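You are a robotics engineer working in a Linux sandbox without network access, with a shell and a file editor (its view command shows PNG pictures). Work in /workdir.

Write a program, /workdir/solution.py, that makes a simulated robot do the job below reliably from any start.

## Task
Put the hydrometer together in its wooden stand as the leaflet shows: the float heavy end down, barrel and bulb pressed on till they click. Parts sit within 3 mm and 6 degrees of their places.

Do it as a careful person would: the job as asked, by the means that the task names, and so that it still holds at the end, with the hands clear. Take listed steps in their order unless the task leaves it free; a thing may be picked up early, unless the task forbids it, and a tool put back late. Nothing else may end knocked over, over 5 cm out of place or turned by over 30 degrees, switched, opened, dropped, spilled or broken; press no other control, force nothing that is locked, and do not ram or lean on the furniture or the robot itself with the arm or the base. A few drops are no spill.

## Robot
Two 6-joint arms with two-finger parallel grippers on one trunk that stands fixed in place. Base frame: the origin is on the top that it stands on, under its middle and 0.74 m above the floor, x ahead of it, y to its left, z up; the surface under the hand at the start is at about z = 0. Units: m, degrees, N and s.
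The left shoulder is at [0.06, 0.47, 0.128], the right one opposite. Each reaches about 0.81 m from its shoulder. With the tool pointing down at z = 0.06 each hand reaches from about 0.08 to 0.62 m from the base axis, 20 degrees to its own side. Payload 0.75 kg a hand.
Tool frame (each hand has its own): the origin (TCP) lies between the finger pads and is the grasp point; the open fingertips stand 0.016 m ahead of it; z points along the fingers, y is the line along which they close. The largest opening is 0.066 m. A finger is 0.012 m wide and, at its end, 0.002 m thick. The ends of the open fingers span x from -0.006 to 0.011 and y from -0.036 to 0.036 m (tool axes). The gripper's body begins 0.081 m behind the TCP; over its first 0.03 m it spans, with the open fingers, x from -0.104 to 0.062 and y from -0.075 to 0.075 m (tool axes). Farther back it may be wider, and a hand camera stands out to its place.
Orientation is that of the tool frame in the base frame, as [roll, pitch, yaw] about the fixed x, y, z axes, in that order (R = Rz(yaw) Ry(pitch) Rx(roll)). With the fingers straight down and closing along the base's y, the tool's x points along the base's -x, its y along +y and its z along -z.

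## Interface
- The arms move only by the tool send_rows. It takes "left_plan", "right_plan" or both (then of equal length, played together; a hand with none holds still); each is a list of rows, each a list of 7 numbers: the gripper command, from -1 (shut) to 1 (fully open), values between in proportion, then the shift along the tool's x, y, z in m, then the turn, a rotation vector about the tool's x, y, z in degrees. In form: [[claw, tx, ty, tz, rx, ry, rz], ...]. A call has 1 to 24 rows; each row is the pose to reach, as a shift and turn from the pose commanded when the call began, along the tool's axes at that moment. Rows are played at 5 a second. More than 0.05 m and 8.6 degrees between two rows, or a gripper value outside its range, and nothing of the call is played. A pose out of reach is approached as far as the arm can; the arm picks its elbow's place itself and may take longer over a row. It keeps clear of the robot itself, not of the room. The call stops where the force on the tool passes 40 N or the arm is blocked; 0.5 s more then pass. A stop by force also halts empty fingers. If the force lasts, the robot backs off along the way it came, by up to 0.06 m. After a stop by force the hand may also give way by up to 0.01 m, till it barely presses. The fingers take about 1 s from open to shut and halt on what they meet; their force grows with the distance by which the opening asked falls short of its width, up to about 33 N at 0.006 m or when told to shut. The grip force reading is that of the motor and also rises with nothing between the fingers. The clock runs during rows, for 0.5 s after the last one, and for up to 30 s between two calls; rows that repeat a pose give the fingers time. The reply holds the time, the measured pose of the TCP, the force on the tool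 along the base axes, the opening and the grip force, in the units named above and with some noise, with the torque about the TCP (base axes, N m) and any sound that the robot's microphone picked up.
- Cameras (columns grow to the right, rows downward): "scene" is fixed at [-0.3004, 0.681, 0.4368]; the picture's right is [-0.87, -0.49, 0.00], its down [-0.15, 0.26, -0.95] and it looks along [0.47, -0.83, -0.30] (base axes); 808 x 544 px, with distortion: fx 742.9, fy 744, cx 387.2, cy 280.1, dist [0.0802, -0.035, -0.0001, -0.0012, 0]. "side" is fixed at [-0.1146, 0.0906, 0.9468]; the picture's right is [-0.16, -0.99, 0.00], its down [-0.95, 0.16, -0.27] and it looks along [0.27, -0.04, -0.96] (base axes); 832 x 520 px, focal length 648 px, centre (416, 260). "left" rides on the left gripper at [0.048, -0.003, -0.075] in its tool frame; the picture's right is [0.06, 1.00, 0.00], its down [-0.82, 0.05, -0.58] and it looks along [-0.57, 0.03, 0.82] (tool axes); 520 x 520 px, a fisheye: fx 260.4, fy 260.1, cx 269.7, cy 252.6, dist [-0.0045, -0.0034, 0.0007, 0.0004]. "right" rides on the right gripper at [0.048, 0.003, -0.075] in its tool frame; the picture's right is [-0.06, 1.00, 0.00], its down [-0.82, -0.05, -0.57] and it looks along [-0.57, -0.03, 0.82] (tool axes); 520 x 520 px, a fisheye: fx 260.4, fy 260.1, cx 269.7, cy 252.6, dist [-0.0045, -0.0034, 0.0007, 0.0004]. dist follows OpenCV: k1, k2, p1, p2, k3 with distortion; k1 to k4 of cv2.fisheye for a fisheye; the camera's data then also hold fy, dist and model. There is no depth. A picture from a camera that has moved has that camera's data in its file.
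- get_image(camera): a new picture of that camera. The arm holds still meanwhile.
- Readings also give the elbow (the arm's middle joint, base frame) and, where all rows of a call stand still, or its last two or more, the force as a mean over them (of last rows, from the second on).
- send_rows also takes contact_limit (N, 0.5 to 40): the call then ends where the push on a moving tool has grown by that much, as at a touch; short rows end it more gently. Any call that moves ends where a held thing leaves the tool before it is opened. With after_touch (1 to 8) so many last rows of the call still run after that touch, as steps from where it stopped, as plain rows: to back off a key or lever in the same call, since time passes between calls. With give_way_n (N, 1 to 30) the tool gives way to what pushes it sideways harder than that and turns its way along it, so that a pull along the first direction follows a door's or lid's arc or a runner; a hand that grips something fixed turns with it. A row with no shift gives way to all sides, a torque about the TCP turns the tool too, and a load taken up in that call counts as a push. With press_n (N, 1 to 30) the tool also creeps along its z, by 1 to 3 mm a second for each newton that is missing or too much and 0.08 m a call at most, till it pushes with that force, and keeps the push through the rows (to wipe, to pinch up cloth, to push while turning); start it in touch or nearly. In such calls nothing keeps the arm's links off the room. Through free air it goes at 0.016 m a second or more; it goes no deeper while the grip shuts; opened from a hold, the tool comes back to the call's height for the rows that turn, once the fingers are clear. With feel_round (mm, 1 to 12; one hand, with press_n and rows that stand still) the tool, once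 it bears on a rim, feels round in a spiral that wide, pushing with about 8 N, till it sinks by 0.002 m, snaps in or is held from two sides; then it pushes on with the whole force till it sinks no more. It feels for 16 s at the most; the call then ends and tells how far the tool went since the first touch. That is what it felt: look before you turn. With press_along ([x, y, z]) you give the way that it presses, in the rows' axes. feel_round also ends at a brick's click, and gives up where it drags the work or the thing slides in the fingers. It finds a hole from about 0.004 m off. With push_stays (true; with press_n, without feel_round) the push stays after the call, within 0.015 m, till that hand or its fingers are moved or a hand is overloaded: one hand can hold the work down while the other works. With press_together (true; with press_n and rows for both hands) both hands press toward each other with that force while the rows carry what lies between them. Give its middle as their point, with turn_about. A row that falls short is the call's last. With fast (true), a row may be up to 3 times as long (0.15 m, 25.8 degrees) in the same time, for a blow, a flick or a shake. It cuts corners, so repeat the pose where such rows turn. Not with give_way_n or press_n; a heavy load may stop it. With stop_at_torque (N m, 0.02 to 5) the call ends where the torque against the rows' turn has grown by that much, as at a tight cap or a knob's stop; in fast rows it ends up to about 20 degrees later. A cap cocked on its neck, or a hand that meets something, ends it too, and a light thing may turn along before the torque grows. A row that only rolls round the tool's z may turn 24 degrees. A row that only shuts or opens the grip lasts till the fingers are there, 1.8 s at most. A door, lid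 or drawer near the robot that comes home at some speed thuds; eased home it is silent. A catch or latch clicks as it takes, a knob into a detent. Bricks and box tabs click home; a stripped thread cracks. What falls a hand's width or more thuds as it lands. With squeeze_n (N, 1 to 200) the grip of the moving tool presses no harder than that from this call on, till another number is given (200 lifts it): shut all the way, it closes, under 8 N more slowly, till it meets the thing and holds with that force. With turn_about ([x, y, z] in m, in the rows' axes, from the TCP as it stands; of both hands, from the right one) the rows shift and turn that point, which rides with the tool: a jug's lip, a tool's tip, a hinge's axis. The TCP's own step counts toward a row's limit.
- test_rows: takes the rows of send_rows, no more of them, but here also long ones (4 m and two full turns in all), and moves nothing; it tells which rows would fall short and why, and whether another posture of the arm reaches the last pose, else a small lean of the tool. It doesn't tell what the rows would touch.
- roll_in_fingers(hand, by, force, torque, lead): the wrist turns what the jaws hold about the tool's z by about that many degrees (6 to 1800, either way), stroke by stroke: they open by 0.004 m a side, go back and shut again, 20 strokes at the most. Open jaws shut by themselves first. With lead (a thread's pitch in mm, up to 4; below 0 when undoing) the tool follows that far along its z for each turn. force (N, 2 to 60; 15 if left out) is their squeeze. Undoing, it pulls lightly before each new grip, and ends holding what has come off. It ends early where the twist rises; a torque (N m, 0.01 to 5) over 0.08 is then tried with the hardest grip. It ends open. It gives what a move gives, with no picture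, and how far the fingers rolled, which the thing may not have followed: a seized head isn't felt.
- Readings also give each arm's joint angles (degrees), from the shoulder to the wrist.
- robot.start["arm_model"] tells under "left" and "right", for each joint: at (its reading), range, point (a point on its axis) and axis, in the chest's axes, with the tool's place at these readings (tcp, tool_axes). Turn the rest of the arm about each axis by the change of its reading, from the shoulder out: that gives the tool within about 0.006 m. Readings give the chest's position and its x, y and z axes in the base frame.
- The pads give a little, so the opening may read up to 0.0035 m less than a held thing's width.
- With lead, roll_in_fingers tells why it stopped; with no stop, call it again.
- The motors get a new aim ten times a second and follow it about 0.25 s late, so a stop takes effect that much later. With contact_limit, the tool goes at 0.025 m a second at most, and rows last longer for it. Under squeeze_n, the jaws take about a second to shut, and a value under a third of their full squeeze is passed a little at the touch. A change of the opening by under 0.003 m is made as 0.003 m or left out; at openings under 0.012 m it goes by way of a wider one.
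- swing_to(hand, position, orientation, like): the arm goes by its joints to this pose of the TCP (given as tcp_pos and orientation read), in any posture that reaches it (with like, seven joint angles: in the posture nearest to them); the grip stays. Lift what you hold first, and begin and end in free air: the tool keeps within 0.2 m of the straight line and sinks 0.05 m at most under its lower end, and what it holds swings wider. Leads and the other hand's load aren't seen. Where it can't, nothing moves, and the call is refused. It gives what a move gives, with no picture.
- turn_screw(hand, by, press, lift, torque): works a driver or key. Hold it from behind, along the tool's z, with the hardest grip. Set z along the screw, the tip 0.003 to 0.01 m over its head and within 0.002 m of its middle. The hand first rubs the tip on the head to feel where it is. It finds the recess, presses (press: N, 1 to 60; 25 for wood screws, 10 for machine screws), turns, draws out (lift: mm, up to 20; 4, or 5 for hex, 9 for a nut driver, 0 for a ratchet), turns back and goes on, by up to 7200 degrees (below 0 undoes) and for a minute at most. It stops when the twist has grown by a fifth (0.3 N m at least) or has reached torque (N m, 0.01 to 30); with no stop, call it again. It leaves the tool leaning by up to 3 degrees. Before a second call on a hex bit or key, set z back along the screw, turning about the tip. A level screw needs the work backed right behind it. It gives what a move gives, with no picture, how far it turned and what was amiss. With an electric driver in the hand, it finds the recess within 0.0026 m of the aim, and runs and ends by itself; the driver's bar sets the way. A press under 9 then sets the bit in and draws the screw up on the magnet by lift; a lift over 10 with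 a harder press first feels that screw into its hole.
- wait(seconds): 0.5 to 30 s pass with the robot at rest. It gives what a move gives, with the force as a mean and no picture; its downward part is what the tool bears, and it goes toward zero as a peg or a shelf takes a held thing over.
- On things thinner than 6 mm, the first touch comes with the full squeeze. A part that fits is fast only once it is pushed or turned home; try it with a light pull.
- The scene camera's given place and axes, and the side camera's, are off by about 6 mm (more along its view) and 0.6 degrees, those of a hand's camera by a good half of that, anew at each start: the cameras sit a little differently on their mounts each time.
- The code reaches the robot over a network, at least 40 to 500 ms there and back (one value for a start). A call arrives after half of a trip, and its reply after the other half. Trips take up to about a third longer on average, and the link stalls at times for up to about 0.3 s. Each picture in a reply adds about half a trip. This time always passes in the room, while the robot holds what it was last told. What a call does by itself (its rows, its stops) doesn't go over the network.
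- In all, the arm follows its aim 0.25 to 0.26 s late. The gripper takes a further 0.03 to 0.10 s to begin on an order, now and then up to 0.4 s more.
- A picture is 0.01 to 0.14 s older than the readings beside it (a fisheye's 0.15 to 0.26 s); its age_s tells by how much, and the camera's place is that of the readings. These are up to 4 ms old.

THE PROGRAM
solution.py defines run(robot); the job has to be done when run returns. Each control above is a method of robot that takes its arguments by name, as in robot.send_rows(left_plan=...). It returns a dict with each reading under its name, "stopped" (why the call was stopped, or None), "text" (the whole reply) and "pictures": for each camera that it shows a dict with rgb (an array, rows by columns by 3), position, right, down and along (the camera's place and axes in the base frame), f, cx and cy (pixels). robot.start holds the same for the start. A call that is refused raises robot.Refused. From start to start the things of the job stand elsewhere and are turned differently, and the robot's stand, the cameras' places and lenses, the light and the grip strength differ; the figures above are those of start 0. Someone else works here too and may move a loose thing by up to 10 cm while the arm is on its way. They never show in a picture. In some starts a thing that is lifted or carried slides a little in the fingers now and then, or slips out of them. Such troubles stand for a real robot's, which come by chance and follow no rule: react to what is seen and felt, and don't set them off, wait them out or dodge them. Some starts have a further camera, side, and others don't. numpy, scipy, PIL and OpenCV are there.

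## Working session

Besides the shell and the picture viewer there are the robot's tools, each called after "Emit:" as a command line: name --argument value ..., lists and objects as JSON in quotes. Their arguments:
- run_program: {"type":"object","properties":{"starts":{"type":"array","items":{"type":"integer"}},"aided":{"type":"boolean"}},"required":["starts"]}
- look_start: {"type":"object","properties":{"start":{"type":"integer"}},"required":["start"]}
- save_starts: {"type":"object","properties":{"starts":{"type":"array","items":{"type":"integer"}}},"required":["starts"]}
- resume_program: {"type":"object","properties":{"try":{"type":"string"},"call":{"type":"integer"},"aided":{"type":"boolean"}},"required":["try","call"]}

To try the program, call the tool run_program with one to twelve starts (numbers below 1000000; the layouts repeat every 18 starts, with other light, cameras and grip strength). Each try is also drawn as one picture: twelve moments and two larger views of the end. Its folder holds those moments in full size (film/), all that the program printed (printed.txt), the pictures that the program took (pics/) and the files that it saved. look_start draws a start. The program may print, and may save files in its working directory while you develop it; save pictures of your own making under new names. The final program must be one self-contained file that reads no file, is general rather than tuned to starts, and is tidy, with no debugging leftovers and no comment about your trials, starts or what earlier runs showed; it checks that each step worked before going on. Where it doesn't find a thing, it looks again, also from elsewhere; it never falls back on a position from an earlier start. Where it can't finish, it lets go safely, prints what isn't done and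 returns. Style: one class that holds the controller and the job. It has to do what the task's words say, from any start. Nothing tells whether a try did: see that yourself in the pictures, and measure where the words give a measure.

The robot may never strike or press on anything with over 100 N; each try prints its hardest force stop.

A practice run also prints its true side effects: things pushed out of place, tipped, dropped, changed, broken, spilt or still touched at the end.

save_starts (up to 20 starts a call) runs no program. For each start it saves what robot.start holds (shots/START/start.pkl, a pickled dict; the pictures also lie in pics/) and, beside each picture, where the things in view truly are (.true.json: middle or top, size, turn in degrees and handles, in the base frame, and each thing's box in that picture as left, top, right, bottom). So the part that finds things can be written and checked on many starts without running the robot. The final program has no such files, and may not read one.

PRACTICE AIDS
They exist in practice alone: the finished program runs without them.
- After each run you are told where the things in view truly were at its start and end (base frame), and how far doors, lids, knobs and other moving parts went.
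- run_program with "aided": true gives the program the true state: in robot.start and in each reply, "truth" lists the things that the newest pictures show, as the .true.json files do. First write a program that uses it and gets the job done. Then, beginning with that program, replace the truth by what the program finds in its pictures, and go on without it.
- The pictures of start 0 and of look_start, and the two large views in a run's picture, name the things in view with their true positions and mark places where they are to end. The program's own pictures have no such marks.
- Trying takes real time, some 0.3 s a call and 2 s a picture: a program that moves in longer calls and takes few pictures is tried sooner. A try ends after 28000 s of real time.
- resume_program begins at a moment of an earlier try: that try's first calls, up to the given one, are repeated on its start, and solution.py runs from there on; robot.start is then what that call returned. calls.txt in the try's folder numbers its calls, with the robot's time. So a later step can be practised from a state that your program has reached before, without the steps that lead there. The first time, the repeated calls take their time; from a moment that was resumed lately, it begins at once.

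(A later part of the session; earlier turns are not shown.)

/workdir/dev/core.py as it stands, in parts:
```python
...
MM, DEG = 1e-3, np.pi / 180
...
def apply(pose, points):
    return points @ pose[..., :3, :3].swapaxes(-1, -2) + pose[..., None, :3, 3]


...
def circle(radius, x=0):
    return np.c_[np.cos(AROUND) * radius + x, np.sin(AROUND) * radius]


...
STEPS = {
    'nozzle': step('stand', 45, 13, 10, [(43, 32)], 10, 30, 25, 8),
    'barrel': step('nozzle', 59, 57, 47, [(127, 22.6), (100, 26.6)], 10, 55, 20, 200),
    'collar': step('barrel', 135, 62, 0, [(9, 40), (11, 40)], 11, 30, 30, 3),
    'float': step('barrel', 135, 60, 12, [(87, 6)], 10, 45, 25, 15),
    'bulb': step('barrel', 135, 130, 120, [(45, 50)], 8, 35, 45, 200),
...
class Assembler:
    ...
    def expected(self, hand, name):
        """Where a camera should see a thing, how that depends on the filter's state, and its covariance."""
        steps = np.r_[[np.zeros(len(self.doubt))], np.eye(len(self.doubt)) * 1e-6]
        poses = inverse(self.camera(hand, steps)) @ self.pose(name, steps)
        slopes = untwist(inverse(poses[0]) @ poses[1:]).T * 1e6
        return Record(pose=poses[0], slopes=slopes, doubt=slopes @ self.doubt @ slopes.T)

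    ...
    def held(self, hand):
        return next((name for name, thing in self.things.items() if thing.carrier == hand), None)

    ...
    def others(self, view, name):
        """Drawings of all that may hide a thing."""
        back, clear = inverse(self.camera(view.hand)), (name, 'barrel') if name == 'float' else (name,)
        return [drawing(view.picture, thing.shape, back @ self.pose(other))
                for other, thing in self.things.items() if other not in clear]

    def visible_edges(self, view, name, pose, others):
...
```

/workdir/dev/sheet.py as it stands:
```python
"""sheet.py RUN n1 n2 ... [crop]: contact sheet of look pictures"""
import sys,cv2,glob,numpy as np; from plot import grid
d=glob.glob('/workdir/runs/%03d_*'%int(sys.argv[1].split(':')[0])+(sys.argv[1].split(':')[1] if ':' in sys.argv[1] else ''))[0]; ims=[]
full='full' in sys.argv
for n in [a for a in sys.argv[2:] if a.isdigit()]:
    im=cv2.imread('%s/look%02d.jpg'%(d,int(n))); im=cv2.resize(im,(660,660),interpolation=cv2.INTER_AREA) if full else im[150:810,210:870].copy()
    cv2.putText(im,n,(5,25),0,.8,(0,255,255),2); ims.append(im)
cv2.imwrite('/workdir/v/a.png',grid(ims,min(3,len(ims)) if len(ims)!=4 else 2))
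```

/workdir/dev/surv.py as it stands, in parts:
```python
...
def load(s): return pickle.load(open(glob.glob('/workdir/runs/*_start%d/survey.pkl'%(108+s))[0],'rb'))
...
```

```bash
cd /workdir && cat runs/021_start9/log.txt | cut -c1-200
```

```text
> survey  c6 t10
  L1 c8 l sta+ lr+ sr+ noz+0.66/1 col+0.90/5 bul-
  L2 c10 l sta+ lr+ sr+ noz+0.92/1 col+0.86/0 bul+0.38/0
  L3 c12 l sta+ lr+ sr+ noz+0.98/0 col+0.95/0 bul+0.99/0
  L4 c15 r sta+ lr+ sr+ noz+0.92/0 col+0.91/2 bul+0.99/1
  L5 c17 r sta+ lr+ sr+ noz+0.93/0 col+0.82/0
  L6 c19 r sta+ lr+ sr+ noz+0.92/0 col+0.91/0 bul+0.97/0
  > find barrel c19 t37
    L7 c23 l sta+ lr+ sr+ noz+0.98/0 bar+0.28/8
  > find float c23 t48
    L8 c28 r sta+ lr+ sr+ noz+0.96/0 flo+0.30/1 bul+0.96/1
> pick nozzle c28 t63
  grip nozzle () left c0.9 lean 35 az -160 open 52 at [96.4 -2.6  0.8]
  L9 c34 l sta+ lr+ noz+0.90/1
  L10 c36 l lr+ noz+0.86/1
  L11 c41 l lr+ noz+0.88/0
  L12 c46 l lr+ noz+0.82/1 err [2.7 3.7 1.5] tilt 1.4/0.0
> insert left nozzle c46 t94
  L13 c49 l sta+ lr+ noz+0.77/0 col+0.96/2 bul+0.95/0 err [2.6 2.9 1.5] tilt 0.1/1.0
  > enter left nozzle c49 t98
    L14 c51 l sta+ lr+ noz+0.82/0 col+0.96/0 flo+0.90/0 bul+0.94/0 err [3.3 3.5 1.1] tilt 0.2/1.0
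    . foot [ 1.5  1.8 10.5] F [ 1.  -2.1  2.4]
    . foot [0.6 1.8 9. ] F [-1.1  1.   1.7]
    . foot [0.9 0.6 6.7] F [-1.9  2.1  1.5]
    . foot [0.3 0.4 4.2] F [-1.1  2.   2.2]
    L15 c56 l sta+ noz+0.88/0 col+0.95/0 flo+0.87/0 bul+0.96/0 err [3.2 2.7 1.6] tilt 0.4/1.0
    . foot [-0.6 -0.5  3.7] F [-0.2  0.7  2.4]
    . foot [-1.  -1.   2.5] F [0.3 0.3 2.1]
    . foot [-1.7 -1.3  1.5] F [0.5 0.  2.6]
    . foot [ 1.2 -0.  -3. ] F [ 1.1 -2.6  1.7]
    . foot [ 0.8 -0.3 -3.8] F [0.7 0.  2.5]
    . foot [ 0.  -0.3 -5.7] F [0.2 0.  2.2]
  > confirm left nozzle c71 t125
    L16 c72 l sta+ lr+ noz+0.95/2 col+0.92/4 flo+0.92/1 bul+0.93/0
> pick barrel c72 t125
  grip barrel () left c0.7 lean 20 az 149 open 43 at [150.1 243.4   8.2]
  L17 c76 l sr+ bar+0.85/1
  L18 c78 l sr+ bar+0.89/1
  L19 c83 l sr+ bar+0.94/3
  L20 c87 l sr+ bar+0.96/2 err [3.3 0.2 0.8] tilt 1.8/3.0 htilt 1.0/0.0
> insert left barrel c87 t146
  L21 c89 l sta+ lr+ noz+0.98/0 bar+0.95/1 col+0.95/0 err [-0.2 -0.7  1.3] tilt 1.3/2.0 htilt 0.9/0.0
  > enter left barrel c89 t151
    L22 c91 l sta+ lr+ noz+0.96/0 bar+0.94/0 col+0.93/0 err [ 0.6 -0.1  0.5] tilt 1.4/1.0 htilt 0.9/0.0
    . foot [-0.9  1.4  9.3] F [ 3.1 -9.2  1.8]
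    . foot [-1.   0.9  7.8] F [ 2.4 -8.1  1.9]
    . foot [ 0.6 -0.2  5.5] F [ 1.9 -6.4  1.5]
    . foot [ 0.3 -0.8  4.7] F [ 2.8 -6.5  1.9]
    L23 c96 l sta+ lr+ noz+0.91/0 bar+0.94/0 col+0.95/0 err [-0.4 -0.1  0.6] tilt 1.2/1.0 htilt 0.8/0.0
    . foot [ 0.3 -0.8  2.4] F [ 2.5 -6.6  1.1]
    . foot [ 0.6 -0.5  0.2] F [ 3.8 -7.2  1.9]
    . foot [-0.2 -0.1 -0.7] F [ 3.1 -6.8  1.3]
    . foot [ 0.   0.1 -1.5] F [ 2.4 -6.9  1.5]
    . foot [-0.3  0.4 -2.6] F [ 3.4 -7.3  3.8]
  > press left barrel c101 t163
    . tool [183.2  24.4 201.6] foot [-3.7 -1.6  7.9] F [ 1.7 -4.7  6.5] w 21.3
    . tool [183.3  24.9 200.9] foot [-3.7 -1.9  7.2] F [ 1.5 -4.3  7.3] w 21.3
    . tool [183.2  25.  200.1] foot [-3.6 -2.   6.4] F [ 0.  -2.   6.8] w 21.3
    . tool [183.2  25.  199.7] foot [-3.4 -2.   6. ] F [-0.3  1.3  7.9] w 21.3
    . tool [182.8  25.2 199.1] foot [-3.4 -1.6  5.4] F [ 0.7 -1.4 12.6] w 21.3
    . tool [183.   25.4 198. ] foot [-2.9 -1.6  4.3] F [ 1.4 -4.4 17.3] w 21.3
  !! call 108 t 173.7 None [('heard', 'snap')]
    . tool [183.2  27.2 194.4] foot [0.1 0.1 0.5] F [-0.5  2.3 13.1] w 21.3
    . tool [183.2  27.1 194.4] foot [-0.3  0.1  0.6] F [ 1.9 -7.   2.2] w 21.3
  > confirm left barrel c111 t179
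    L24 c112 l sta+ lr+ noz+0.99/0 bar+0.89/0 col+0.95/0 flo+0.85/0 bul+0.95/0
> pick collar c112 t179
  grip collar () right c2.7 lean 25 az 75 open 60 at [258.8 -84.7   0.6]
  L25 c117 r sta+ col+0.96/0
  L26 c119 r col+0.94/2
  L27 c124 r col+0.92/1
  L28 c129 r sta+ col+0.77/2 err [-0.8  1.  -0.7] tilt 0.2/0.0 htilt 0.6/1.0
> insert right collar c129 t206
  L29 c133 r sta+ sr+ noz+0.98/0 bar+0.87/1 col+0.59/1 err [-2.5  3.1 -1.3] tilt 2.2/1.0 htilt 0.6/1.0
  > enter right collar c133 t213
    L30 c135 r sta+ sr+ noz+0.99/0 bar+0.86/1 col+0.59/0 err [-1.8  2.9 -1. ] tilt 0.5/3.0 htilt 0.5/1.0
    . foot [ 0.7 -1.   9.4] F [4.7 9.4 2.3]
    . foot [-0.5 -0.   6. ] F [ 4.5 11.1  1.9]
    . foot [-0.3 -0.4  4.5] F [ 4.3 10.3  2.4]
    L31 c139 r sta+ sr+ noz+0.99/0 bar+0.86/0 col+0.59/0 err [-2.2  3.5 -1.4] tilt 0.3/3.0 htilt 0.5/1.0
    . foot [-0.1 -0.7  4.7] F [4.3 8.7 2.8]
    . foot [-0.2 -0.6  2.1] F [4.3 7.5 2.3]
    . foot [ 0.3 -0.   0.6] F [3.5 8.2 1.8]
    . foot [ 0.1  0.3 -1.5] F [3.8 7.4 2.1]
    . foot [ 0.3  0.1 -2.6] F [3.4 8.2 2.7]
    . foot [ 0.4 -0.1 -2.7] F [4.2 8.9 5. ]
    . foot [-0.2  0.6 -6.2] F [3.4 7.8 2.2]
  > confirm right collar c164 t251
    L32 c165 r sta+ lr+ sr+ bar+0.91/1 col+0.82/1 flo+0.79/0
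> pick float c165 t251
  grip float () right c0.3 lean 25 az 154 open 26 at [ 129.4 -106.     9.1]
  L33 c168 r sta+ lr+ sr+ col+0.75/0 flo+0.84/1
  L34 c170 r sta+ lr+ sr+ col+0.73/0 flo+0.86/0
  L35 c175 r sta+ lr+ col+0.71/0 flo+0.84/1
  L36 c179 r sta+ lr+ sr+ col+0.79/0 flo+0.79/0 err [-1.6  0.5  0.2] tilt 0.8/1.0 htilt 0.6/0.0
> insert right float c179 t272
  L37 c182 r sta+ sr+ bar+0.78/0 col+0.82/0 flo+0.85/0 err [-0.7 -0.5  1.2] tilt 0.4/1.0 htilt 0.6/0.0
  > enter right float c182 t277
    L38 c184 r sta+ sr+ bar+0.82/0 col+0.78/0 flo+0.86/0 err [-0.5  0.4  0.7] tilt 0.5/1.0 htilt 0.6/0.0
    . foot [-0.9 -1.  11. ] F [ 5.2 12.3  5.7]
    . foot [ 0.1  0.4 11. ] F [4.6 9.7 4.1]
    . foot [ 0.9 -0.3  7.8] F [ 4.6 13.5  6.4]
    . foot [0.9 0.  6. ] F [ 4.6 11.6  6.6]
    . foot [-0.3  1.4  2.9] F [ 4.8 12.   5.7]
    L39 c190 r sta+ sr+ bar+0.84/0 col+0.73/0 flo+0.85/0 err [ 0.  -0.3  0.4] tilt 0.5/1.0 htilt 0.6/0.0
    . foot [-0.4  1.2  3. ] F [ 1.   3.  -0.4]
    . foot [-0.9 -1.1  3.2] F [0.8 1.8 0.4]
    . foot [ 0.3 -1.8  0.3] F [4.5 9.5 5.1]
    . foot [-0.7 -0.6 -5. ] F [ 4.5 11.4  5.1]
  > confirm right float c211 t312
    L40 c212 r sta+ lr+ sr+ bar+0.85/0 col+0.78/0 flo-0.50/1
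    L41 c215 r sta+ lr+ sr+ bar+0.88/0 col+0.75/0 flo-0.47/0
    L42 c219 l sta+ lr+ sr+ bar+0.93/1 col+0.66/0 flo+0.62/0 bul+0.95/0
> pick bulb c219 t330
  grip bulb () right c1.3 lean 50 az -175 open 66 at [ 196.2 -301.5   15.9]
  L43 c223 r lr+ bul+0.92/4
  L44 c225 r lr+ bul+0.82/1
  L45 c228 r lr+ bul+0.81/2
  L46 c232 r lr+ bul+0.78/1 err [-2.1 -1.4  0.1] tilt 78.7/78.0 htilt 0.7/0.0
> insert right bulb c232 t352
  L47 c236 r sr+ bar+0.90/0 flo+0.59/1 bul+0.75/3 err [0.1 0.3 1.3] tilt 1.3/2.0 htilt 0.7/0.0
  > enter right bulb c236 t361
    L48 c238 r sr+ bar+0.94/0 flo-0.40/1 bul+0.77/1 err [-0.   0.6  1.1] tilt 0.2/1.0 htilt 0.7/0.0
    . foot [-1.4 -0.1  8.6] F [0.1 1.2 2.8]
    . foot [-0.9 -0.6  8.2] F [-0.3 -1.6  2.4]
    . foot [-0.3 -0.8  6.6] F [ 0.8 -1.6  2.5]
    . foot [1.1 0.3 5.2] F [ 1.1 -0.2  3.1]
    . foot [0.7 0.7 3. ] F [0.9 0.8 2.1]
    L49 c244 r sr+ bar+0.95/0 flo-0.44/1 bul+0.77/0 err [-0.2 -0.1  1.3] tilt 0.8/1.0 htilt 0.7/0.0
    . foot [1.2 0.7 1.3] F [ 0.  -0.3  2.8]
    . foot [ 0.8 -0.3 -0.1] F [0.1 1.5 4.6]
    . foot [ 1.  -0.9 -0.2] F [0.9 2.  6.4]
    . foot [ 0.9 -1.1 -0.2] F [2.2 3.6 9.1]
    L50 c250 r sr+ bar+0.96/0 flo-0.45/0 bul+0.75/0 err [-0.9 -0.1  0.9] tilt 1.0/1.0 htilt 0.5/0.0
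    . foot [-0.2  1.6 19.6] F [-1.2 -2.2 -3.7]
    . foot [-0.5  0.8 20.4] F [-1.6 -2.9 -1.4]
    . foot [ 0.3  0.4 19.3] F [-2.9 -4.9 -1.2]
    . foot [ 1.  -1.1 19.9] F [-1.4 -1.7  1. ]
    L51 c256 r sr+ bar+0.96/0 flo-0.46/0 bul+0.77/0 err [-0.7  0.2  0.5] tilt 0.9/1.0 htilt 0.8/0.0
    . foot [-0.3 -0.9 15.2] F [-0.2 -0.4  0.8]
    . foot [-0.9 -1.  13.3] F [0.7 1.8 2.4]
    . foot [-1.5 -0.8 10.4] F [0.7 2.2 1.5]
    . foot [-0.   1.3  8.8] F [1.9 2.1 2. ]
    . foot [-0.1  1.7  7.4] F [0.  1.1 2.1]
    . foot [-0.9  0.8  5.8] F [0.2 1.2 3.2]
    . foot [-0.9  0.4  5.4] F [0.6 0.5 2.7]
    . foot [-1.1 -0.   4. ] F [0.  0.  2.1]
    L52 c265 r sr+ bar+0.96/0 flo-0.31/1 bul+0.77/0 err [-0.9  0.1  1.2] tilt 1.3/1.0 htilt 0.8/0.0
    . foot [-0.3 -0.7  1.3] F [-0.1  0.   2.4]
    . foot [-0.2 -0.8 -0.6] F [1.4 2.5 3.4]
    . foot [-0.1 -1.  -0.7] F [2.5 6.  6.8]
    . foot [-0.6 -0.8 -1. ] F [2.2 5.2 7.3]
    L53 c271 r sr+ bar+0.94/0 flo+0.56/0 bul+0.77/0 err [0.2 0.9 0.8] tilt 0.9/1.0 htilt 0.6/0.0
    . foot [-0.2  0.7 15. ] F [-1.5 -2.1 -2.7]
    . foot [ 1.  -0.4 17. ] F [-1.3 -4.4 -1.8]
    . foot [ 1.8 -1.4 17.8] F [-0.8 -1.9  0.6]
    . foot [ 1.8 -1.5 16.6] F [1.1 2.8 3.3]
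    L54 c277 r sr+ bar+0.96/0 flo-0.46/0 bul+0.78/0 err [-0.7  0.3  0.5] tilt 0.6/1.0 htilt 0.9/0.0
    . foot [ 0.  -1.6 12.6] F [-1.8 -4.8 -1.3]
    . foot [ 0.5 -2.1 13. ] F [-0.1 -2.4  0.5]
    . foot [ 0.9 -1.3 11. ] F [1.2 1.6 1.8]
    . foot [-0.1  0.7  6. ] F [1.5 3.1 1.8]
    . foot [0.4 0.6 5.9] F [0.3 3.3 1.8]
    . foot [0.  0.8 4.4] F [0.4 2.2 2.9]
    L55 c284 r sr+ bar+0.94/0 flo-0.42/0 bul+0.78/0 err [-0.8  0.3  0.3] tilt 0.4/1.0 htilt 0.9/0.0
    . foot [0.  0.3 4.1] F [0.1 1.9 3.3]
    . foot [ 0.3 -0.   2.8] F [-0.8  1.4  3.3]
    . foot [ 0.2 -0.3  1.6] F [ 0.2 -0.3  3. ]
    . foot [-0.  -1.  -0.7] F [1.1 1.3 4.4]
    . foot [ 0.6 -1.6 -0.9] F [0.9 1.  6.2]
    . foot [ 0.9 -2.4 -1.1] F [2.1 4.6 8.8]
    L56 c292 r sr+ bar+0.95/0 flo+0.54/0 bul+0.76/0 err [-1.   0.1  0.6] tilt 1.0/2.0 htilt 0.9/0.0
    . foot [ 1.6 -0.2 14.3] F [ 0.7  3.9 -0.5]
    . foot [ 0.4 -0.4 13.4] F [2.5 7.1 2.3]
    . foot [-0.4 -1.1 12.9] F [2.9 7.9 1.5]
    . foot [-0.3 -1.2 12.1] F [2.3 6.5 1.2]
    . foot [-1.5 -1.2  9.2] F [2.5 6.5 1.2]
    . foot [-1.4 -1.7  9. ] F [2.5 6.1 2.1]
    . foot [ 0.2 -0.2  8. ] F [2.1 4.4 1.9]
    . foot [-0.4 -0.1  6.8] F [1.3 5.1 2.6]
    . foot [-0.1 -0.2  6. ] F [1.9 4.5 1.9]
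    . foot [0.3 0.2 5.4] F [1.5 4.2 1.6]
    . foot [0.7 0.2 4.5] F [1.  2.4 2.9]
    L57 c305 r sr+ bar+0.96/0 flo+0.51/0 bul+0.76/0 err [-1.2  0.5  0.5] tilt 0.8/1.0 htilt 1.0/0.0
    . foot [-0.4 -0.3 10.7] F [-3.1 -5.5 -1.5]
    . foot [-0.1 -1.3 11.3] F [-0.1 -2.3 -0.5]
    . foot [ 1.8 -1.  12.1] F [0.6 0.7 2.5]
    L58 c310 r sr+ bar+0.97/0 flo+0.53/0 bul+0.77/0 err [-0.8  0.2  0.3] tilt 1.2/2.0 htilt 1.1/0.0
    . foot [-1.5 -0.4 13. ] F [2.3 7.1 1.1]
    . foot [-2.2  0.5 10.3] F [3.1 6.3 1.5]
    . foot [-2.6  0.7  8.9] F [2.6 6.6 0.8]
    . foot [-2.5  0.5  8.6] F [1.8 5.8 1.7]
    . foot [-2.2  0.1  7.7] F [2.7 5.3 1.9]
    . foot [-1.6  1.3  6.4] F [2.6 3.8 2.1]
    . foot [-1.4  0.9  5.5] F [1.3 3.7 1.8]
    . foot [-1.7  1.3  4.3] F [1.5 2.9 2.4]
    L59 c319 r sr+ bar+0.94/0 flo-0.33/1 bul+0.77/0 err [-0.7  0.6  0.7] tilt 1.6/2.0 htilt 1.1/0.0
    . foot [-0.5  1.8  4.5] F [0.4 2.4 2.1]
    . foot [-1.9  0.9  2.4] F [0.7 1.4 2.1]
    . foot [-1.9  0.8  1.9] F [1.  0.6 3.2]
    . foot [-2.   0.3  0.4] F [-0.1  0.1  3.6]
    . foot [-1.5 -0.3 -0.9] F [-0.4  0.2  2.5]
    . foot [-1.2 -0.7 -0.9] F [0.4 0.6 4.6]
    . foot [-1.  -1.9 -1.3] F [2.1 4.5 7.8]
    L60 c328 r sr+ bar+0.94/0 flo-0.47/0 bul+0.77/0 err [-0.2  0.5  0.3] tilt 1.0/1.0 htilt 1.1/0.0
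    . foot [ 1.8 -1.7 13. ] F [-2.7 -5.8 -2.4]
    . foot [ 2.7 -2.3 13.7] F [-0.8 -0.9  1.4]
    . foot [ 1.9 -0.9 10. ] F [1.5 3.1 1.8]
    . foot [ 1.7 -0.7  8.1] F [1.6 4.2 2. ]
    . foot [ 2.3 -0.5  6.9] F [0.7 3.6 2.4]
    . foot [ 2.4 -0.2  5.7] F [0.2 2.3 2.2]
    . foot [2.4 0.4 3.9] F [0.2 2.3 2.4]
    L61 c336 r sr+ bar+0.94/0 flo-0.43/0 bul+0.77/0 err [-0.4  0.8  0.2] tilt 1.4/2.0 htilt 1.1/0.0
    . foot [ 1.5 -0.9  2.6] F [ 0.6 -0.1  3.3]
    . foot [ 1.4 -1.2  1.9] F [0.  1.  2.7]
    . foot [ 1.4 -1.8  0. ] F [0.2 0.3 3.1]
    . foot [ 1.2 -1.4 -2.4] F [0.2 0.7 3.3]
    . foot [ 2.3 -1.2 -4.8] F [0.8 0.5 3.1]
    . foot [ 1.6 -0.4 -7.4] F [0.1 1.1 3.1]
  > press right bulb c342 t469
    . tool [183.1  19.3 238.6] foot [ 3.7 -0.8  8.4] F [2.  3.7 1.1] w 48.1
    . tool [183.2  18.5 236.7] foot [ 2.7 -0.8  6.5] F [-1.4  1.   0.1] w 48.1
    . tool [182.7  17.9 232.9] foot [1.8 0.5 2.7] F [-0.9 -2.1 -0.5] w 48.1
    . tool [183.9  17.5 230.6] foot [ 0.6 -0.5  0.4] F [ 1.1 -0.9  4.3] w 48.1
    . tool [184.3  18.5 230.2] foot [ 1.6 -1.4  0. ] F [-0.3 -0.5  7.8] w 48.1
  !! call 348 t 477.8 None [('heard', 'snap')]
    . tool [185.   17.7 229.2] foot [ 0.5 -1.8 -1. ] F [ 1.5 -0.6 11.4] w 48.1
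    . tool [183.7  18.7 231.3] foot [ 1.8 -0.9  1. ] F [-1.7 -4.  -4. ] w 48.1
  > confirm right bulb c351 t483
    L62 c352 r sr+ bar+0.95/0 flo-0.19/1 bul+0.80/1
END calls 354 time 488.9 looks 62 cpu 33 ['nozzle', 'barrel', 'collar', 'float', 'bulb']
```

View /workdir/runs/021_start9/film.png

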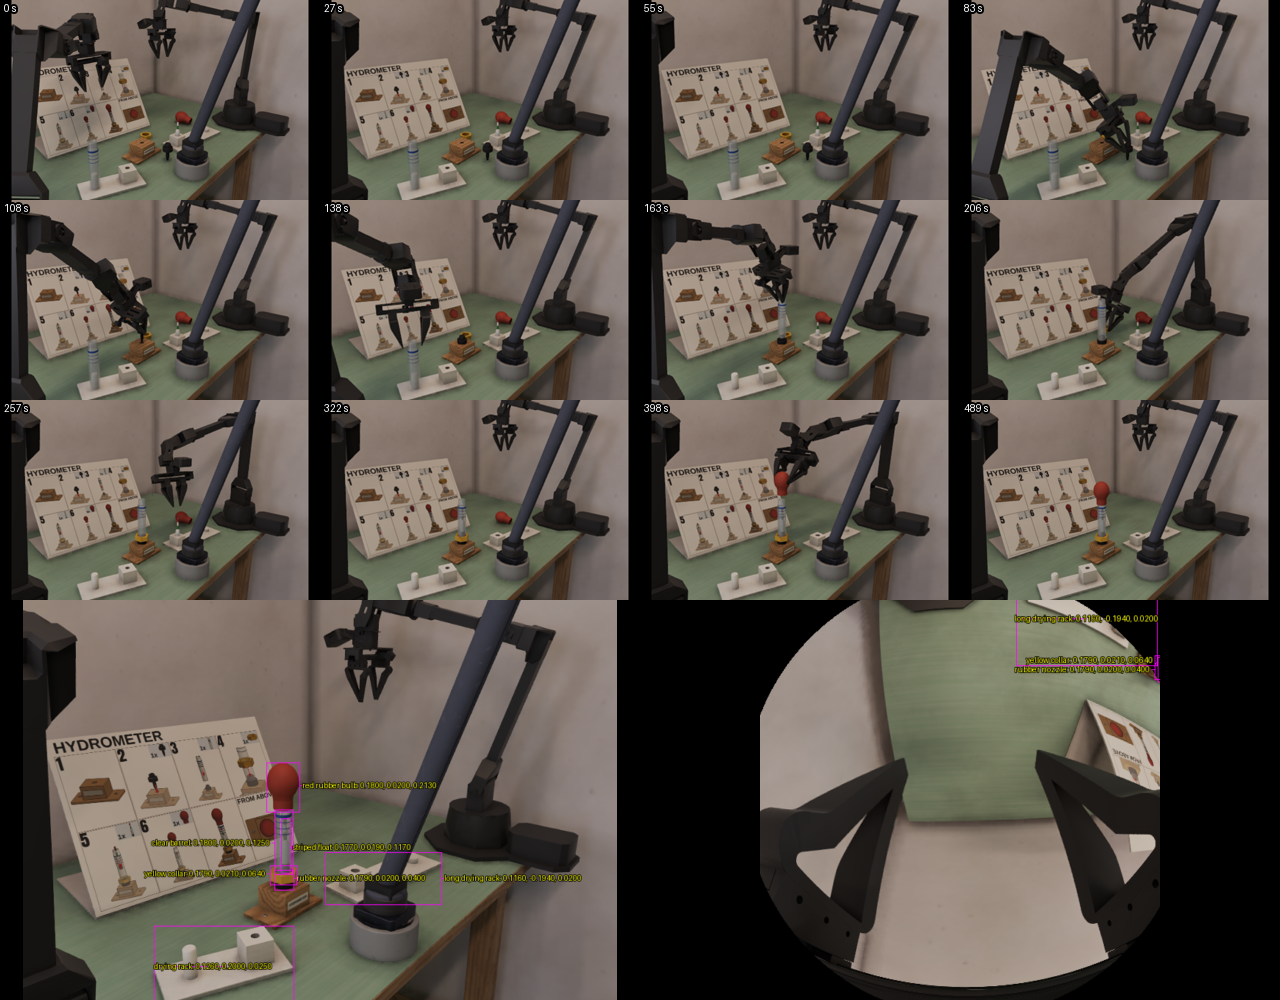

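```bash
cd /workdir && cat > dev/tr.py <<'EOF'
"""tr.py RUNDIR [names]: truth over looks"""
import sys,glob,pickle,os
d=glob.glob('/workdir/runs/'+sys.argv[1]+'*')[0]; names=sys.argv[2:]; last=None
for f in sorted(glob.glob(d+'/look*.pkl'),key=lambda f:int(os.path.basename(f)[4:-4])):
    t=pickle.load(open(f,'rb'))['truth']
    s=' | '.join('%s %s t%s'%(k.split()[-1][:3],[round(1000*x,1) for x in v['centre']],v.get('tilt')) for k,v in t.items() if any(n in k for n in names))
    if s!=last: print(os.path.basename(f)[4:-4],s)
    last=s
EOF
python dev/tr.py 021_start9 float barrel | tail -22; python dev/tr.py 021_start0 float barrel | tail -22; python - <<'EOF'
import pickle
t=pickle.load(open('/workdir/runs/021_start9/look42.pkl','rb'))['truth']
for k,v in t.items(): print(v)
EOF
```

```text
01 flo [128.0, -109.0, 56.0] t0 | bar [146.0, 241.0, 76.0] t0
20 flo [128.0, -109.0, 56.0] t0 | bar [142.0, 242.0, 132.0] t3
21 flo [128.0, -109.0, 56.0] t0 | bar [181.0, 17.0, 159.0] t2
22 flo [128.0, -109.0, 56.0] t0 | bar [179.0, 16.0, 148.0] t1
23 flo [128.0, -109.0, 56.0] t0 | bar [182.0, 17.0, 141.0] t1
24 flo [128.0, -109.0, 56.0] t0 | bar [180.0, 19.0, 125.0] t1
32 flo [128.0, -109.0, 56.0] t0 | bar [180.0, 19.0, 125.0] t0
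36 flo [128.0, -110.0, 98.0] t1 | bar [180.0, 19.0, 125.0] t0
37 flo [180.0, 17.0, 264.0] t1 | bar [180.0, 19.0, 125.0] t0
38 flo [181.0, 18.0, 252.0] t1 | bar [180.0, 19.0, 125.0] t0
39 flo [177.0, 17.0, 243.0] t1 | bar [180.0, 19.0, 125.0] t0
40 flo [178.0, 19.0, 117.0] t0 | bar [180.0, 19.0, 125.0] t0
53 flo [178.0, 19.0, 117.0] t0 | bar [180.0, 20.0, 125.0] t0
62 flo [177.0, 19.0, 117.0] t0 | bar [180.0, 20.0, 125.0] t0
79 flo [160.0, -135.0, 56.0] t0 | bar [181.0, 22.0, 141.0] t3
80 flo [160.0, -135.0, 56.0] t0 | bar [180.0, 20.0, 151.0] t3
81 flo [160.0, -135.0, 56.0] t0 | bar [180.0, 19.0, 139.0] t4
82 flo [160.0, -135.0, 56.0] t0 | bar [182.0, 20.0, 149.0] t4
83 flo [160.0, -135.0, 56.0] t0 | bar [181.0, 20.0, 142.0] t4
84 flo [160.0, -135.0, 56.0] t0 | bar [181.0, 20.0, 164.0] t4
85 flo [160.0, -135.0, 56.0] t0 | bar [182.0, 19.0, 152.0] t4
86 flo [160.0, -135.0, 56.0] t0 | bar [182.0, 21.0, 142.0] t4
87 flo [160.0, -135.0, 56.0] t0 | bar [182.0, 20.0, 150.0] t4
88 flo [160.0, -135.0, 56.0] t0 | bar [182.0, 21.0, 142.0] t4
89 flo [160.0, -135.0, 56.0] t0 | bar [184.0, 22.0, 151.0] t5
90 flo [160.0, -135.0, 56.0] t0 | bar [174.0, 17.0, 140.0] t5
91 flo [160.0, -135.0, 56.0] t0 | bar [178.0, 18.0, 125.0] t1
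99 flo [160.0, -135.0, 56.0] t0 | bar [179.0, 19.0, 125.0] t1
103 flo [160.0, -136.0, 100.0] t0 | bar [179.0, 19.0, 125.0] t1
104 flo [176.0, 19.0, 265.0] t1 | bar [179.0, 19.0, 125.0] t1
105 flo [180.0, 24.0, 253.0] t1 | bar [179.0, 19.0, 125.0] t1
106 flo [176.0, 22.0, 241.0] t1 | bar [179.0, 19.0, 125.0] t1
107 flo [178.0, 22.0, 117.0] t0 | bar [179.0, 20.0, 125.0] t1
115 flo [178.0, 22.0, 117.0] t0 | bar [180.0, 20.0, 125.0] t1
118 flo [178.0, 22.0, 117.0] t0 | bar [179.0, 20.0, 125.0] t1
120 flo [178.0, 22.0, 117.0] t0 | bar [180.0, 20.0, 125.0] t0
{'name': 'rubber nozzle', 'centre': [0.18, 0.019, 0.04], 'size': [0.032, 0.032, 0.059], 'yaw': 175.0, 'tilt': 0, 'foot_top_z': [0.01, 0.069]}
{'name': 'yellow collar', 'centre': [0.18, 0.021, 0.064], 'size': [0.042, 0.042, 0.014], 'yaw': -148.0, 'tilt': 0, 'foot_top_z': [0.057, 0.071]}
{'name': 'striped float', 'centre': [0.178, 0.019, 0.117], 'size': [0.014, 0.014, 0.095], 'yaw': -120.0, 'tilt': 0, 'foot_top_z': [0.069, 0.164]}
{'name': 'clear barrel', 'centre': [0.18, 0.019, 0.125], 'size': [0.027, 0.027, 0.135], 'yaw': 2.0, 'tilt': 0, 'foot_top_z': [0.057, 0.192]}
{'name': 'red rubber bulb', 'centre': [0.232, -0.3, 0.023], 'size': [0.05, 0.05, 0.072], 'yaw': -174.0, 'tilt': 78, 'foot_top_z': [-0.009, 0.055]}
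{'name': 'leaflet', 'centre': [0.445, 0.012, 0.133], 'size': [0.42, 0.193, 0.265], 'yaw': -100.0, 'tilt': 0, 'foot_top_z': [0.0, 0.265]}
{'name': 'drying rack', 'centre': [0.126, 0.2, 0.025], 'size': [0.17, 0.08, 0.05], 'yaw': -115.0, 'tilt': 0, 'foot_top_z': [0.0, 0.05]}
{'name': 'long drying rack', 'centre': [0.116, -0.194, 0.02], 'size': [0.24, 0.08, 0.04], 'yaw': -98.0, 'tilt': 0, 'foot_top_z': [0.0, 0.04]}
```

```bash
cd /workdir && grep -n "" runs/021_start0/log.txt | sed -n '38,110p' | cut -c1-170
```

```text
38:  L17 c76 l sta+ lr+ sr+ noz+0.97/0 bar+0.86/1 col+0.92/0
39:  L18 c78 l sta+ sr+ noz+0.98/0 bar+0.89/0
40:  L19 c81 l sta+ sr+ noz+0.99/0 bar+0.92/0
41:  L20 c85 l sta+ lr+ sr+ noz+0.98/0 bar+0.68/3 col+0.93/0 err [-5.8  4.5  1.1] tilt 4.0/2.0 htilt 0.2/0.0
42:> insert left barrel c85 t153
43:  L21 c88 l sta+ lr+ noz+0.81/0 bar+0.71/1 bul+0.95/0 err [-4.3  0.1  0.3] tilt 0.3/4.0 htilt 0.2/0.0
44:  > enter left barrel c88 t158
45:    L22 c90 l sta+ lr+ noz+0.87/0 bar+0.76/0 bul+0.95/0 err [-3.7  0.1  0.3] tilt 0.3/4.0 htilt 0.2/0.0
46:    . foot [-0.7  1.7 12.3] F [ 0.3 -1.2  1.9]
47:    . foot [ 0.5 -0.5 11.4] F [ 0.9 -0.6  2.4]
48:    . foot [ 0.7 -0.7  9.1] F [ 0.4 -1.1  0.7]
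49:    . foot [ 0.6 -1.   7.9] F [-0.6  0.5  2.7]
50:    . foot [-0.   0.4  4.8] F [ 1.2 -0.5  3. ]
51:    L23 c96 l sta+ lr+ noz+0.80/0 bar+0.76/0 bul+0.95/0 err [-3.7  0.1 -0.1] tilt 0.2/4.0 htilt 0.2/0.0
52:    . foot [0.8 0.8 2.3] F [ 0.2 -1.6  1.5]
53:    . foot [-0.1 -0.4  1.9] F [-0.6 -1.3  2.2]
54:    . foot [-0.6 -0.6  0.2] F [ 0.9 -0.5  2.2]
55:    . foot [-2.3 -1.  -0.3] F [ 0.8 -2.7  8.2]
56:    . foot [-2.9 -0.7 -0.2] F [ 2.7 -4.5 10.7]
57:    L24 c103 l sta+ lr+ noz+0.82/0 bar+0.74/0 bul+0.95/0 err [-3.3 -0.1 -0.4] tilt 0.4/4.0 htilt 0.3/0.0
58:    . foot [ 0.7 -0.4 14.4] F [-0.8  2.9 -0.8]
59:    . foot [-0.3 -1.1 14.4] F [-0.5  0.8  2.6]
60:    . foot [ 0.1 -0.4 11. ] F [ 0.7 -1.8  1.6]
61:    . foot [-0.1  0.1  9. ] F [ 1.1 -1.5  2.8]
62:    . foot [-0.5 -0.2  7.7] F [ 0.4 -1.   3. ]
63:    . foot [0.4 0.5 4.7] F [ 0.9 -1.6  3.6]
64:    L25 c110 l sta+ lr+ noz+0.74/0 bar+0.73/0 bul+0.94/0 err [-3.5  0.7  0.4] tilt 0.6/4.0 htilt 0.3/0.0
65:    . foot [-0.2  0.4  3.1] F [-0.5 -1.4  1.2]
66:    . foot [ 0.8 -0.3  0.7] F [ 1.  -1.5  2.7]
67:    . foot [ 0.2 -0.5 -0.3] F [ 0.2 -2.2  5.4]
68:    . foot [-2.3 -1.  -0.3] F [ 2.2 -3.  10.2]
69:    . foot [-2.5 -1.  -0.3] F [ 2.2 -5.2  9.9]
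70:    L26 c117 l sta+ lr+ noz+0.85/0 bar+0.71/0 bul+0.95/0 err [-3.8 -0.8 -0.1] tilt 0.4/5.0 htilt 0.3/0.0
71:    . foot [ 0.6 -0.9 12.7] F [ 1.  -2.9  2.5]
72:    . foot [2.  0.6 8.6] F [ 1.  -4.9  2.2]
73:    . foot [ 1.3 -0.4  8.7] F [ 2.6 -4.8  1.7]
74:    . foot [ 1.8 -0.2  6.3] F [ 2.2 -4.5  2.2]
75:    . foot [ 1.5 -0.5  5.1] F [ 1.6 -4.   2.6]
76:    . foot [ 1.1 -0.4  3.3] F [ 1.8 -3.8  2.2]
77:    L27 c124 l sta+ lr+ noz+0.73/0 bar+0.72/0 bul+0.94/0 err [-3.3 -0.5 -0.3] tilt 0.4/5.0 htilt 0.4/0.0
78:    . foot [ 1.7  0.4 -0.1] F [ 2.8 -6.5  4. ]
79:    . foot [ 1.   0.4 -0.1] F [ 0.7 -2.1  4. ]
80:    . foot [ 0.8  0.1 -0.2] F [ 1.3 -1.1  4.6]
81:    . foot [-0.5 -0.5 -0.3] F [ 2.3 -4.1  9.1]
82:    L28 c130 l sta+ lr+ noz+0.78/0 bar+0.68/0 bul+0.95/0 err [-3.9 -1.2  0.2] tilt 0.6/5.0 htilt 0.5/0.0
83:    . foot [ 0.9 -0.6 14.7] F [-1.5  1.5  0.8]
84:    . foot [-0.1 -1.6 13.6] F [0.3 1.1 1.9]
85:    . foot [-1.5 -1.3 11.8] F [ 0.8 -1.4  2.3]
86:    . foot [-1.2 -0.7  9.1] F [ 1.1 -2.   2. ]
87:    . foot [-0.4  0.4  4.9] F [ 1.7 -3.3  1.8]
88:    L29 c136 l sta+ lr+ noz+0.77/0 bar+0.70/0 bul+0.95/0 err [-4.3 -1.   0.2] tilt 0.7/5.0 htilt 0.6/0.0
89:    . foot [-0.6 -0.3  4.1] F [ 1.1 -1.8  2.1]
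90:    . foot [-0.8 -0.6  3.1] F [ 0.6 -1.2  2.3]
91:    . foot [-1.3  0.6 -0.1] F [ 0.8 -3.4  2.3]
92:    . foot [-3.   0.6 -0.1] F [ 1.4 -3.6  6.5]
93:    . foot [-3.5  0.6 -0.3] F [ 1.9 -4.9  9.4]
94:    L30 c143 l sta+ lr+ noz+0.83/0 bar+0.67/0 bul+0.95/0 err [-3.8 -1.2 -0.3] tilt 0.6/5.0 htilt 0.7/0.0
95:    . foot [ 1.8 -0.8 13.2] F [-1.4  2.6 -1.1]
96:    . foot [ 0.3 -1.9 12.3] F [0.  2.1 0.9]
97:    . foot [-0.7 -0.8 10.6] F [ 0.4 -2.1  1.7]
98:    . foot [0.4 0.1 6.6] F [ 1.9 -3.9  2.7]
99:    . foot [-0.4  0.9  4.8] F [ 1.4 -0.9  1.8]
100:    L31 c149 l sta+ lr+ noz+0.75/0 bar+0.68/0 bul+0.96/0 err [-3.4 -1.9  0.1] tilt 0.7/5.0 htilt 0.7/0.0
101:    . foot [-0.2  0.6  4. ] F [ 0.6 -2.6  2. ]
102:    . foot [-0.3  0.5  2.5] F [ 1.7 -2.5  2.8]
103:    . foot [0.5 0.  0.3] F [ 0.2 -2.3  3.3]
104:    . foot [-0.4 -0.3  0.2] F [ 0.3 -0.9  6.3]
105:    . foot [-2.8 -0.6  0.2] F [ 1.7 -3.4 11.3]
106:    L32 c156 l sta+ lr+ noz+0.84/0 bar+0.64/0 bul+0.94/0 err [-3.9 -2.4 -0.2] tilt 0.7/5.0 htilt 0.7/0.0
107:    . foot [ 1.3 -0.9 13.9] F [ 0.2 -0.2 -0.6]
108:    . foot [-0.1 -0.2 12.7] F [ 1.7 -2.4  2.2]
109:    . foot [-0.9  0.2 10.6] F [ 1.1 -3.8  1.5]
110:    . foot [0.1 1.5 6.9] F [ 2.4 -5.4  3.4]
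```

```bash
cd /workdir/dev && python sheet.py 21:0 19 20 22 23 27 31
```

```text
(no output)
```

View /workdir/v/a.png

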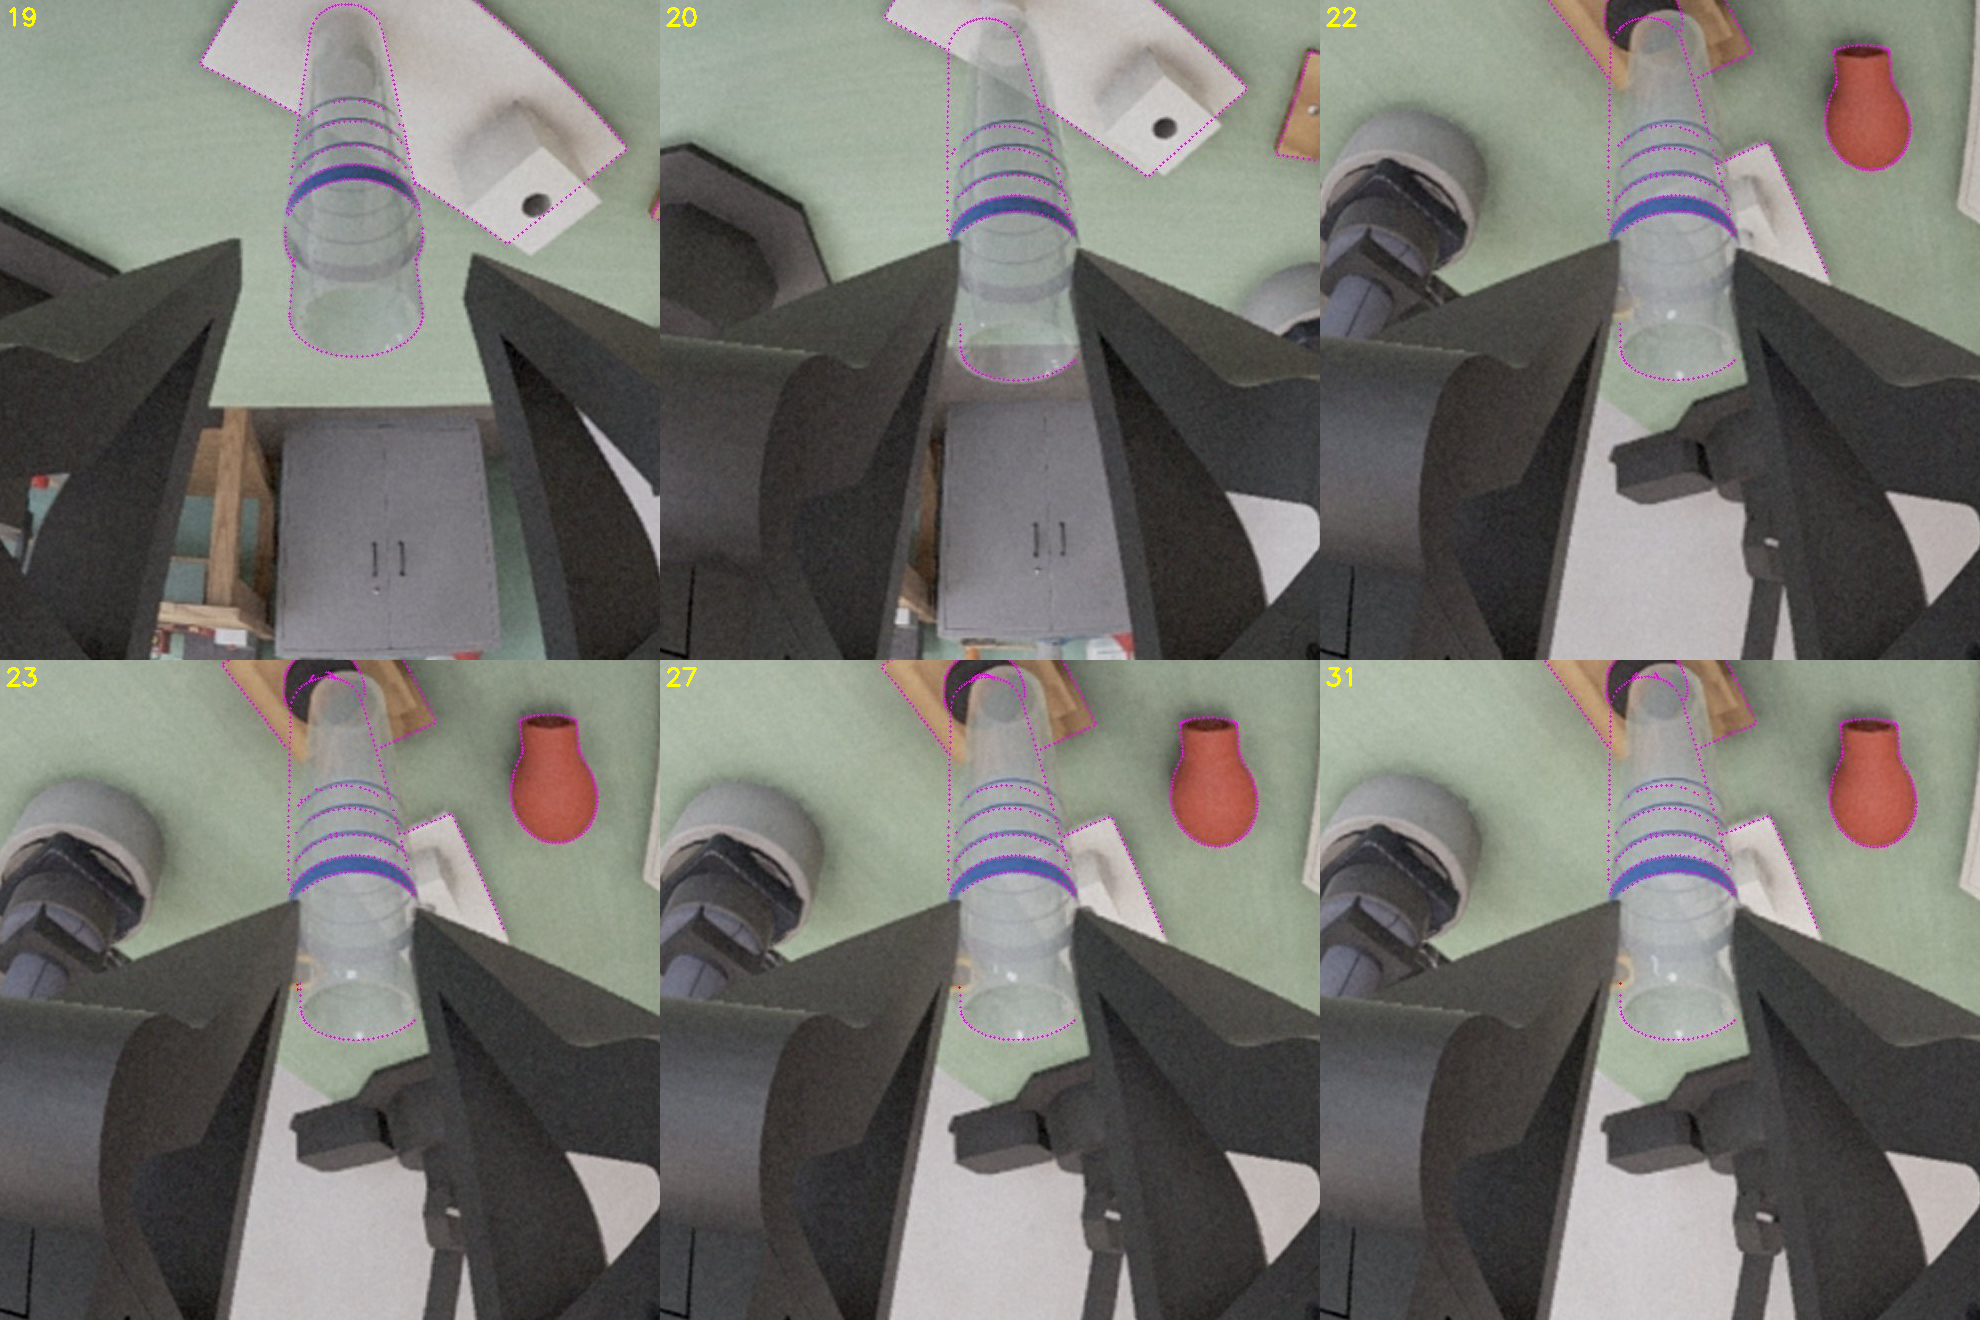

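```bash
cd /workdir && cat > dev/replay.py <<'EOF'
"""helpers to replay a saved look"""
import sys,glob,pickle,os
from core import *
import vis
np.set_printoptions(precision=1, suppress=True, linewidth=200)
def folder(r): 
    a=r.split(':'); return glob.glob('/workdir/runs/%03d_start%s'%(int(a[0]),a[1] if len(a)>1 else '*'))[0]
def count(r): return len(glob.glob(folder(r)+'/look*.pkl'))
START=vis.load(0)
def load(r,n,cls=Assembler):
    d=pickle.load(open(folder(r)+'/look%02d.pkl'%n,'rb'))
    A=cls(Record(start=START,get_image=lambda camera:{'pictures':{camera:d['picture']}}))
    A.things,A.arms,A.doubt,A.done=pickle.loads(d['before'])
    return A,d
def overlay(A,v):
    im = cv2.resize((255 * (v.picture['rgb'][:, :, ::-1] / 255.) ** .7).astype(np.uint8), None, fx=2, fy=2, interpolation=cv2.INTER_CUBIC)
    for n in A.things:
        if n == 'leaflet': continue
        e = A.visible_edges(v, n, A.expected(v.hand, n).pose, A.others(v, n))
        for u in e.pixels[e.shown]: cv2.circle(im, tuple(int(a * 16) for a in (u + .5) * 2 - .5), 14, (255, 0, 255) if getattr(v,'seen',{n:1})[n] else (0, 0, 255), -1, shift=4)
    return im
EOF
cd dev && python - <<'EOF'
from replay import *
for r in ('21:9','21:0'):
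  last=None
  for n in range(1,count(r)+1):
    A,d=load(r,n); h=A.held(d['hand'])
    if h:
        P=A.things[h].pose; g=apply(P,np.array([[0,0,STEPS[h].grips[0,0]]]))[0]
        s='%s g %s ay %.1f lean %.1f'%(h,np.round(g/MM*2)/2,np.round(np.degrees(P[Y,Z])*2)/2,np.round(np.degrees(np.arctan2(P[X,Z],-P[Z,Z]))*2)/2)
        if s!=last: print(r,n,s)
        last=s
EOF
```

```text
21:9 12 nozzle g [1.5 0.  7.5] ay -0.5 lean -34.5
21:9 13 nozzle g [ 1. -0.  7.] ay -0.5 lean -33.5
21:9 14 nozzle g [ 1. -0.  7.] ay -0.0 lean -34.0
21:9 20 barrel g [ 2.5 -0.   9. ] ay -0.0 lean -20.5
21:9 21 barrel g [-3.  -0.  10.5] ay -0.0 lean -23.0
21:9 22 barrel g [-3.5 -0.  10.5] ay -0.0 lean -23.0
21:9 23 barrel g [-3.5 -0.  11. ] ay -0.0 lean -23.0
21:9 28 collar g [ 1.5 -0.5 11. ] ay 0.0 lean -25.5
21:9 29 collar g [ 1.  -0.  12.5] ay 0.0 lean -25.5
21:9 30 collar g [ 0.  -0.5 14. ] ay -1.5 lean -24.0
21:9 31 collar g [ 0.5 -0.5 14. ] ay -1.5 lean -24.0
21:9 36 float g [ 3.  -1.5  8. ] ay 0.5 lean -25.5
21:9 37 float g [ 3.  -0.5  8. ] ay 0.5 lean -26.0
21:9 38 float g [ 3.  -0.   8.5] ay 0.5 lean -26.0
21:9 46 bulb g [2.5 0.5 7. ] ay 0.0 lean -50.0
21:9 47 bulb g [ 2.  -0.   7.5] ay 0.0 lean -51.5
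21:9 48 bulb g [2.  0.  7.5] ay -0.0 lean -51.0
21:9 52 bulb g [2.5 0.  7.5] ay -0.0 lean -51.0
21:9 54 bulb g [2.5 0.5 7.5] ay -0.0 lean -51.0
21:9 58 bulb g [2.5 0.5 7.5] ay 0.0 lean -51.0
21:9 61 bulb g [2.5 0.5 7.5] ay 0.0 lean -50.5
21:0 12 nozzle g [2. 1. 9.] ay -0.5 lean -35.0
21:0 13 nozzle g [ 2.5 -0.   9. ] ay -0.5 lean -35.0
21:0 14 nozzle g [ 2.5 -0.   8.5] ay -0.5 lean -35.0
21:0 15 nozzle g [ 3.  -0.   8.5] ay -0.5 lean -35.0
21:0 20 barrel g [2.  0.5 9.5] ay 0.0 lean -20.0
21:0 21 barrel g [-3.5  1.  11.5] ay 4.5 lean -20.5
21:0 25 barrel g [-3.5  1.  12. ] ay 4.5 lean -20.5
21:0 26 barrel g [-3.5  1.  12. ] ay 4.5 lean -21.0
21:0 27 barrel g [-3.5  1.  12. ] ay 4.0 lean -21.0
21:0 28 barrel g [-3.5  1.  12. ] ay 4.5 lean -21.0
21:0 32 barrel g [-3.5  1.  12. ] ay 4.0 lean -21.0
21:0 46 barrel g [-4.5  1.  13. ] ay 3.0 lean -25.0
21:0 47 barrel g [-4.5  1.  13. ] ay 2.5 lean -25.0
21:0 60 barrel g [-4.5  1.  13. ] ay 2.5 lean -25.5
21:0 76 barrel g [-5.  1. 13.] ay 2.5 lean -25.5
21:0 90 barrel g [-5.   0.5 11.5] ay 0.5 lean -28.5
21:0 95 collar g [ 1.5 -0.5 10.5] ay 0.5 lean -35.0
21:0 96 collar g [ 2.  -0.5 12. ] ay -0.0 lean -34.5
21:0 97 collar g [ 1.5 -0.5 12. ] ay -0.0 lean -34.0
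21:0 103 float g [ 2.5 -0.5  8.5] ay 0.5 lean -25.0
21:0 104 float g [ 3.5 -0.   9. ] ay 0.0 lean -25.5
21:0 111 bulb g [ 0. -1.  8.] ay 0.5 lean -50.0
21:0 112 bulb g [1. 0. 8.] ay -0.0 lean -51.5
21:0 113 bulb g [1.  0.  7.5] ay -0.5 lean -51.0
21:0 115 bulb g [1.5 0.  7.5] ay -0.5 lean -51.0
```

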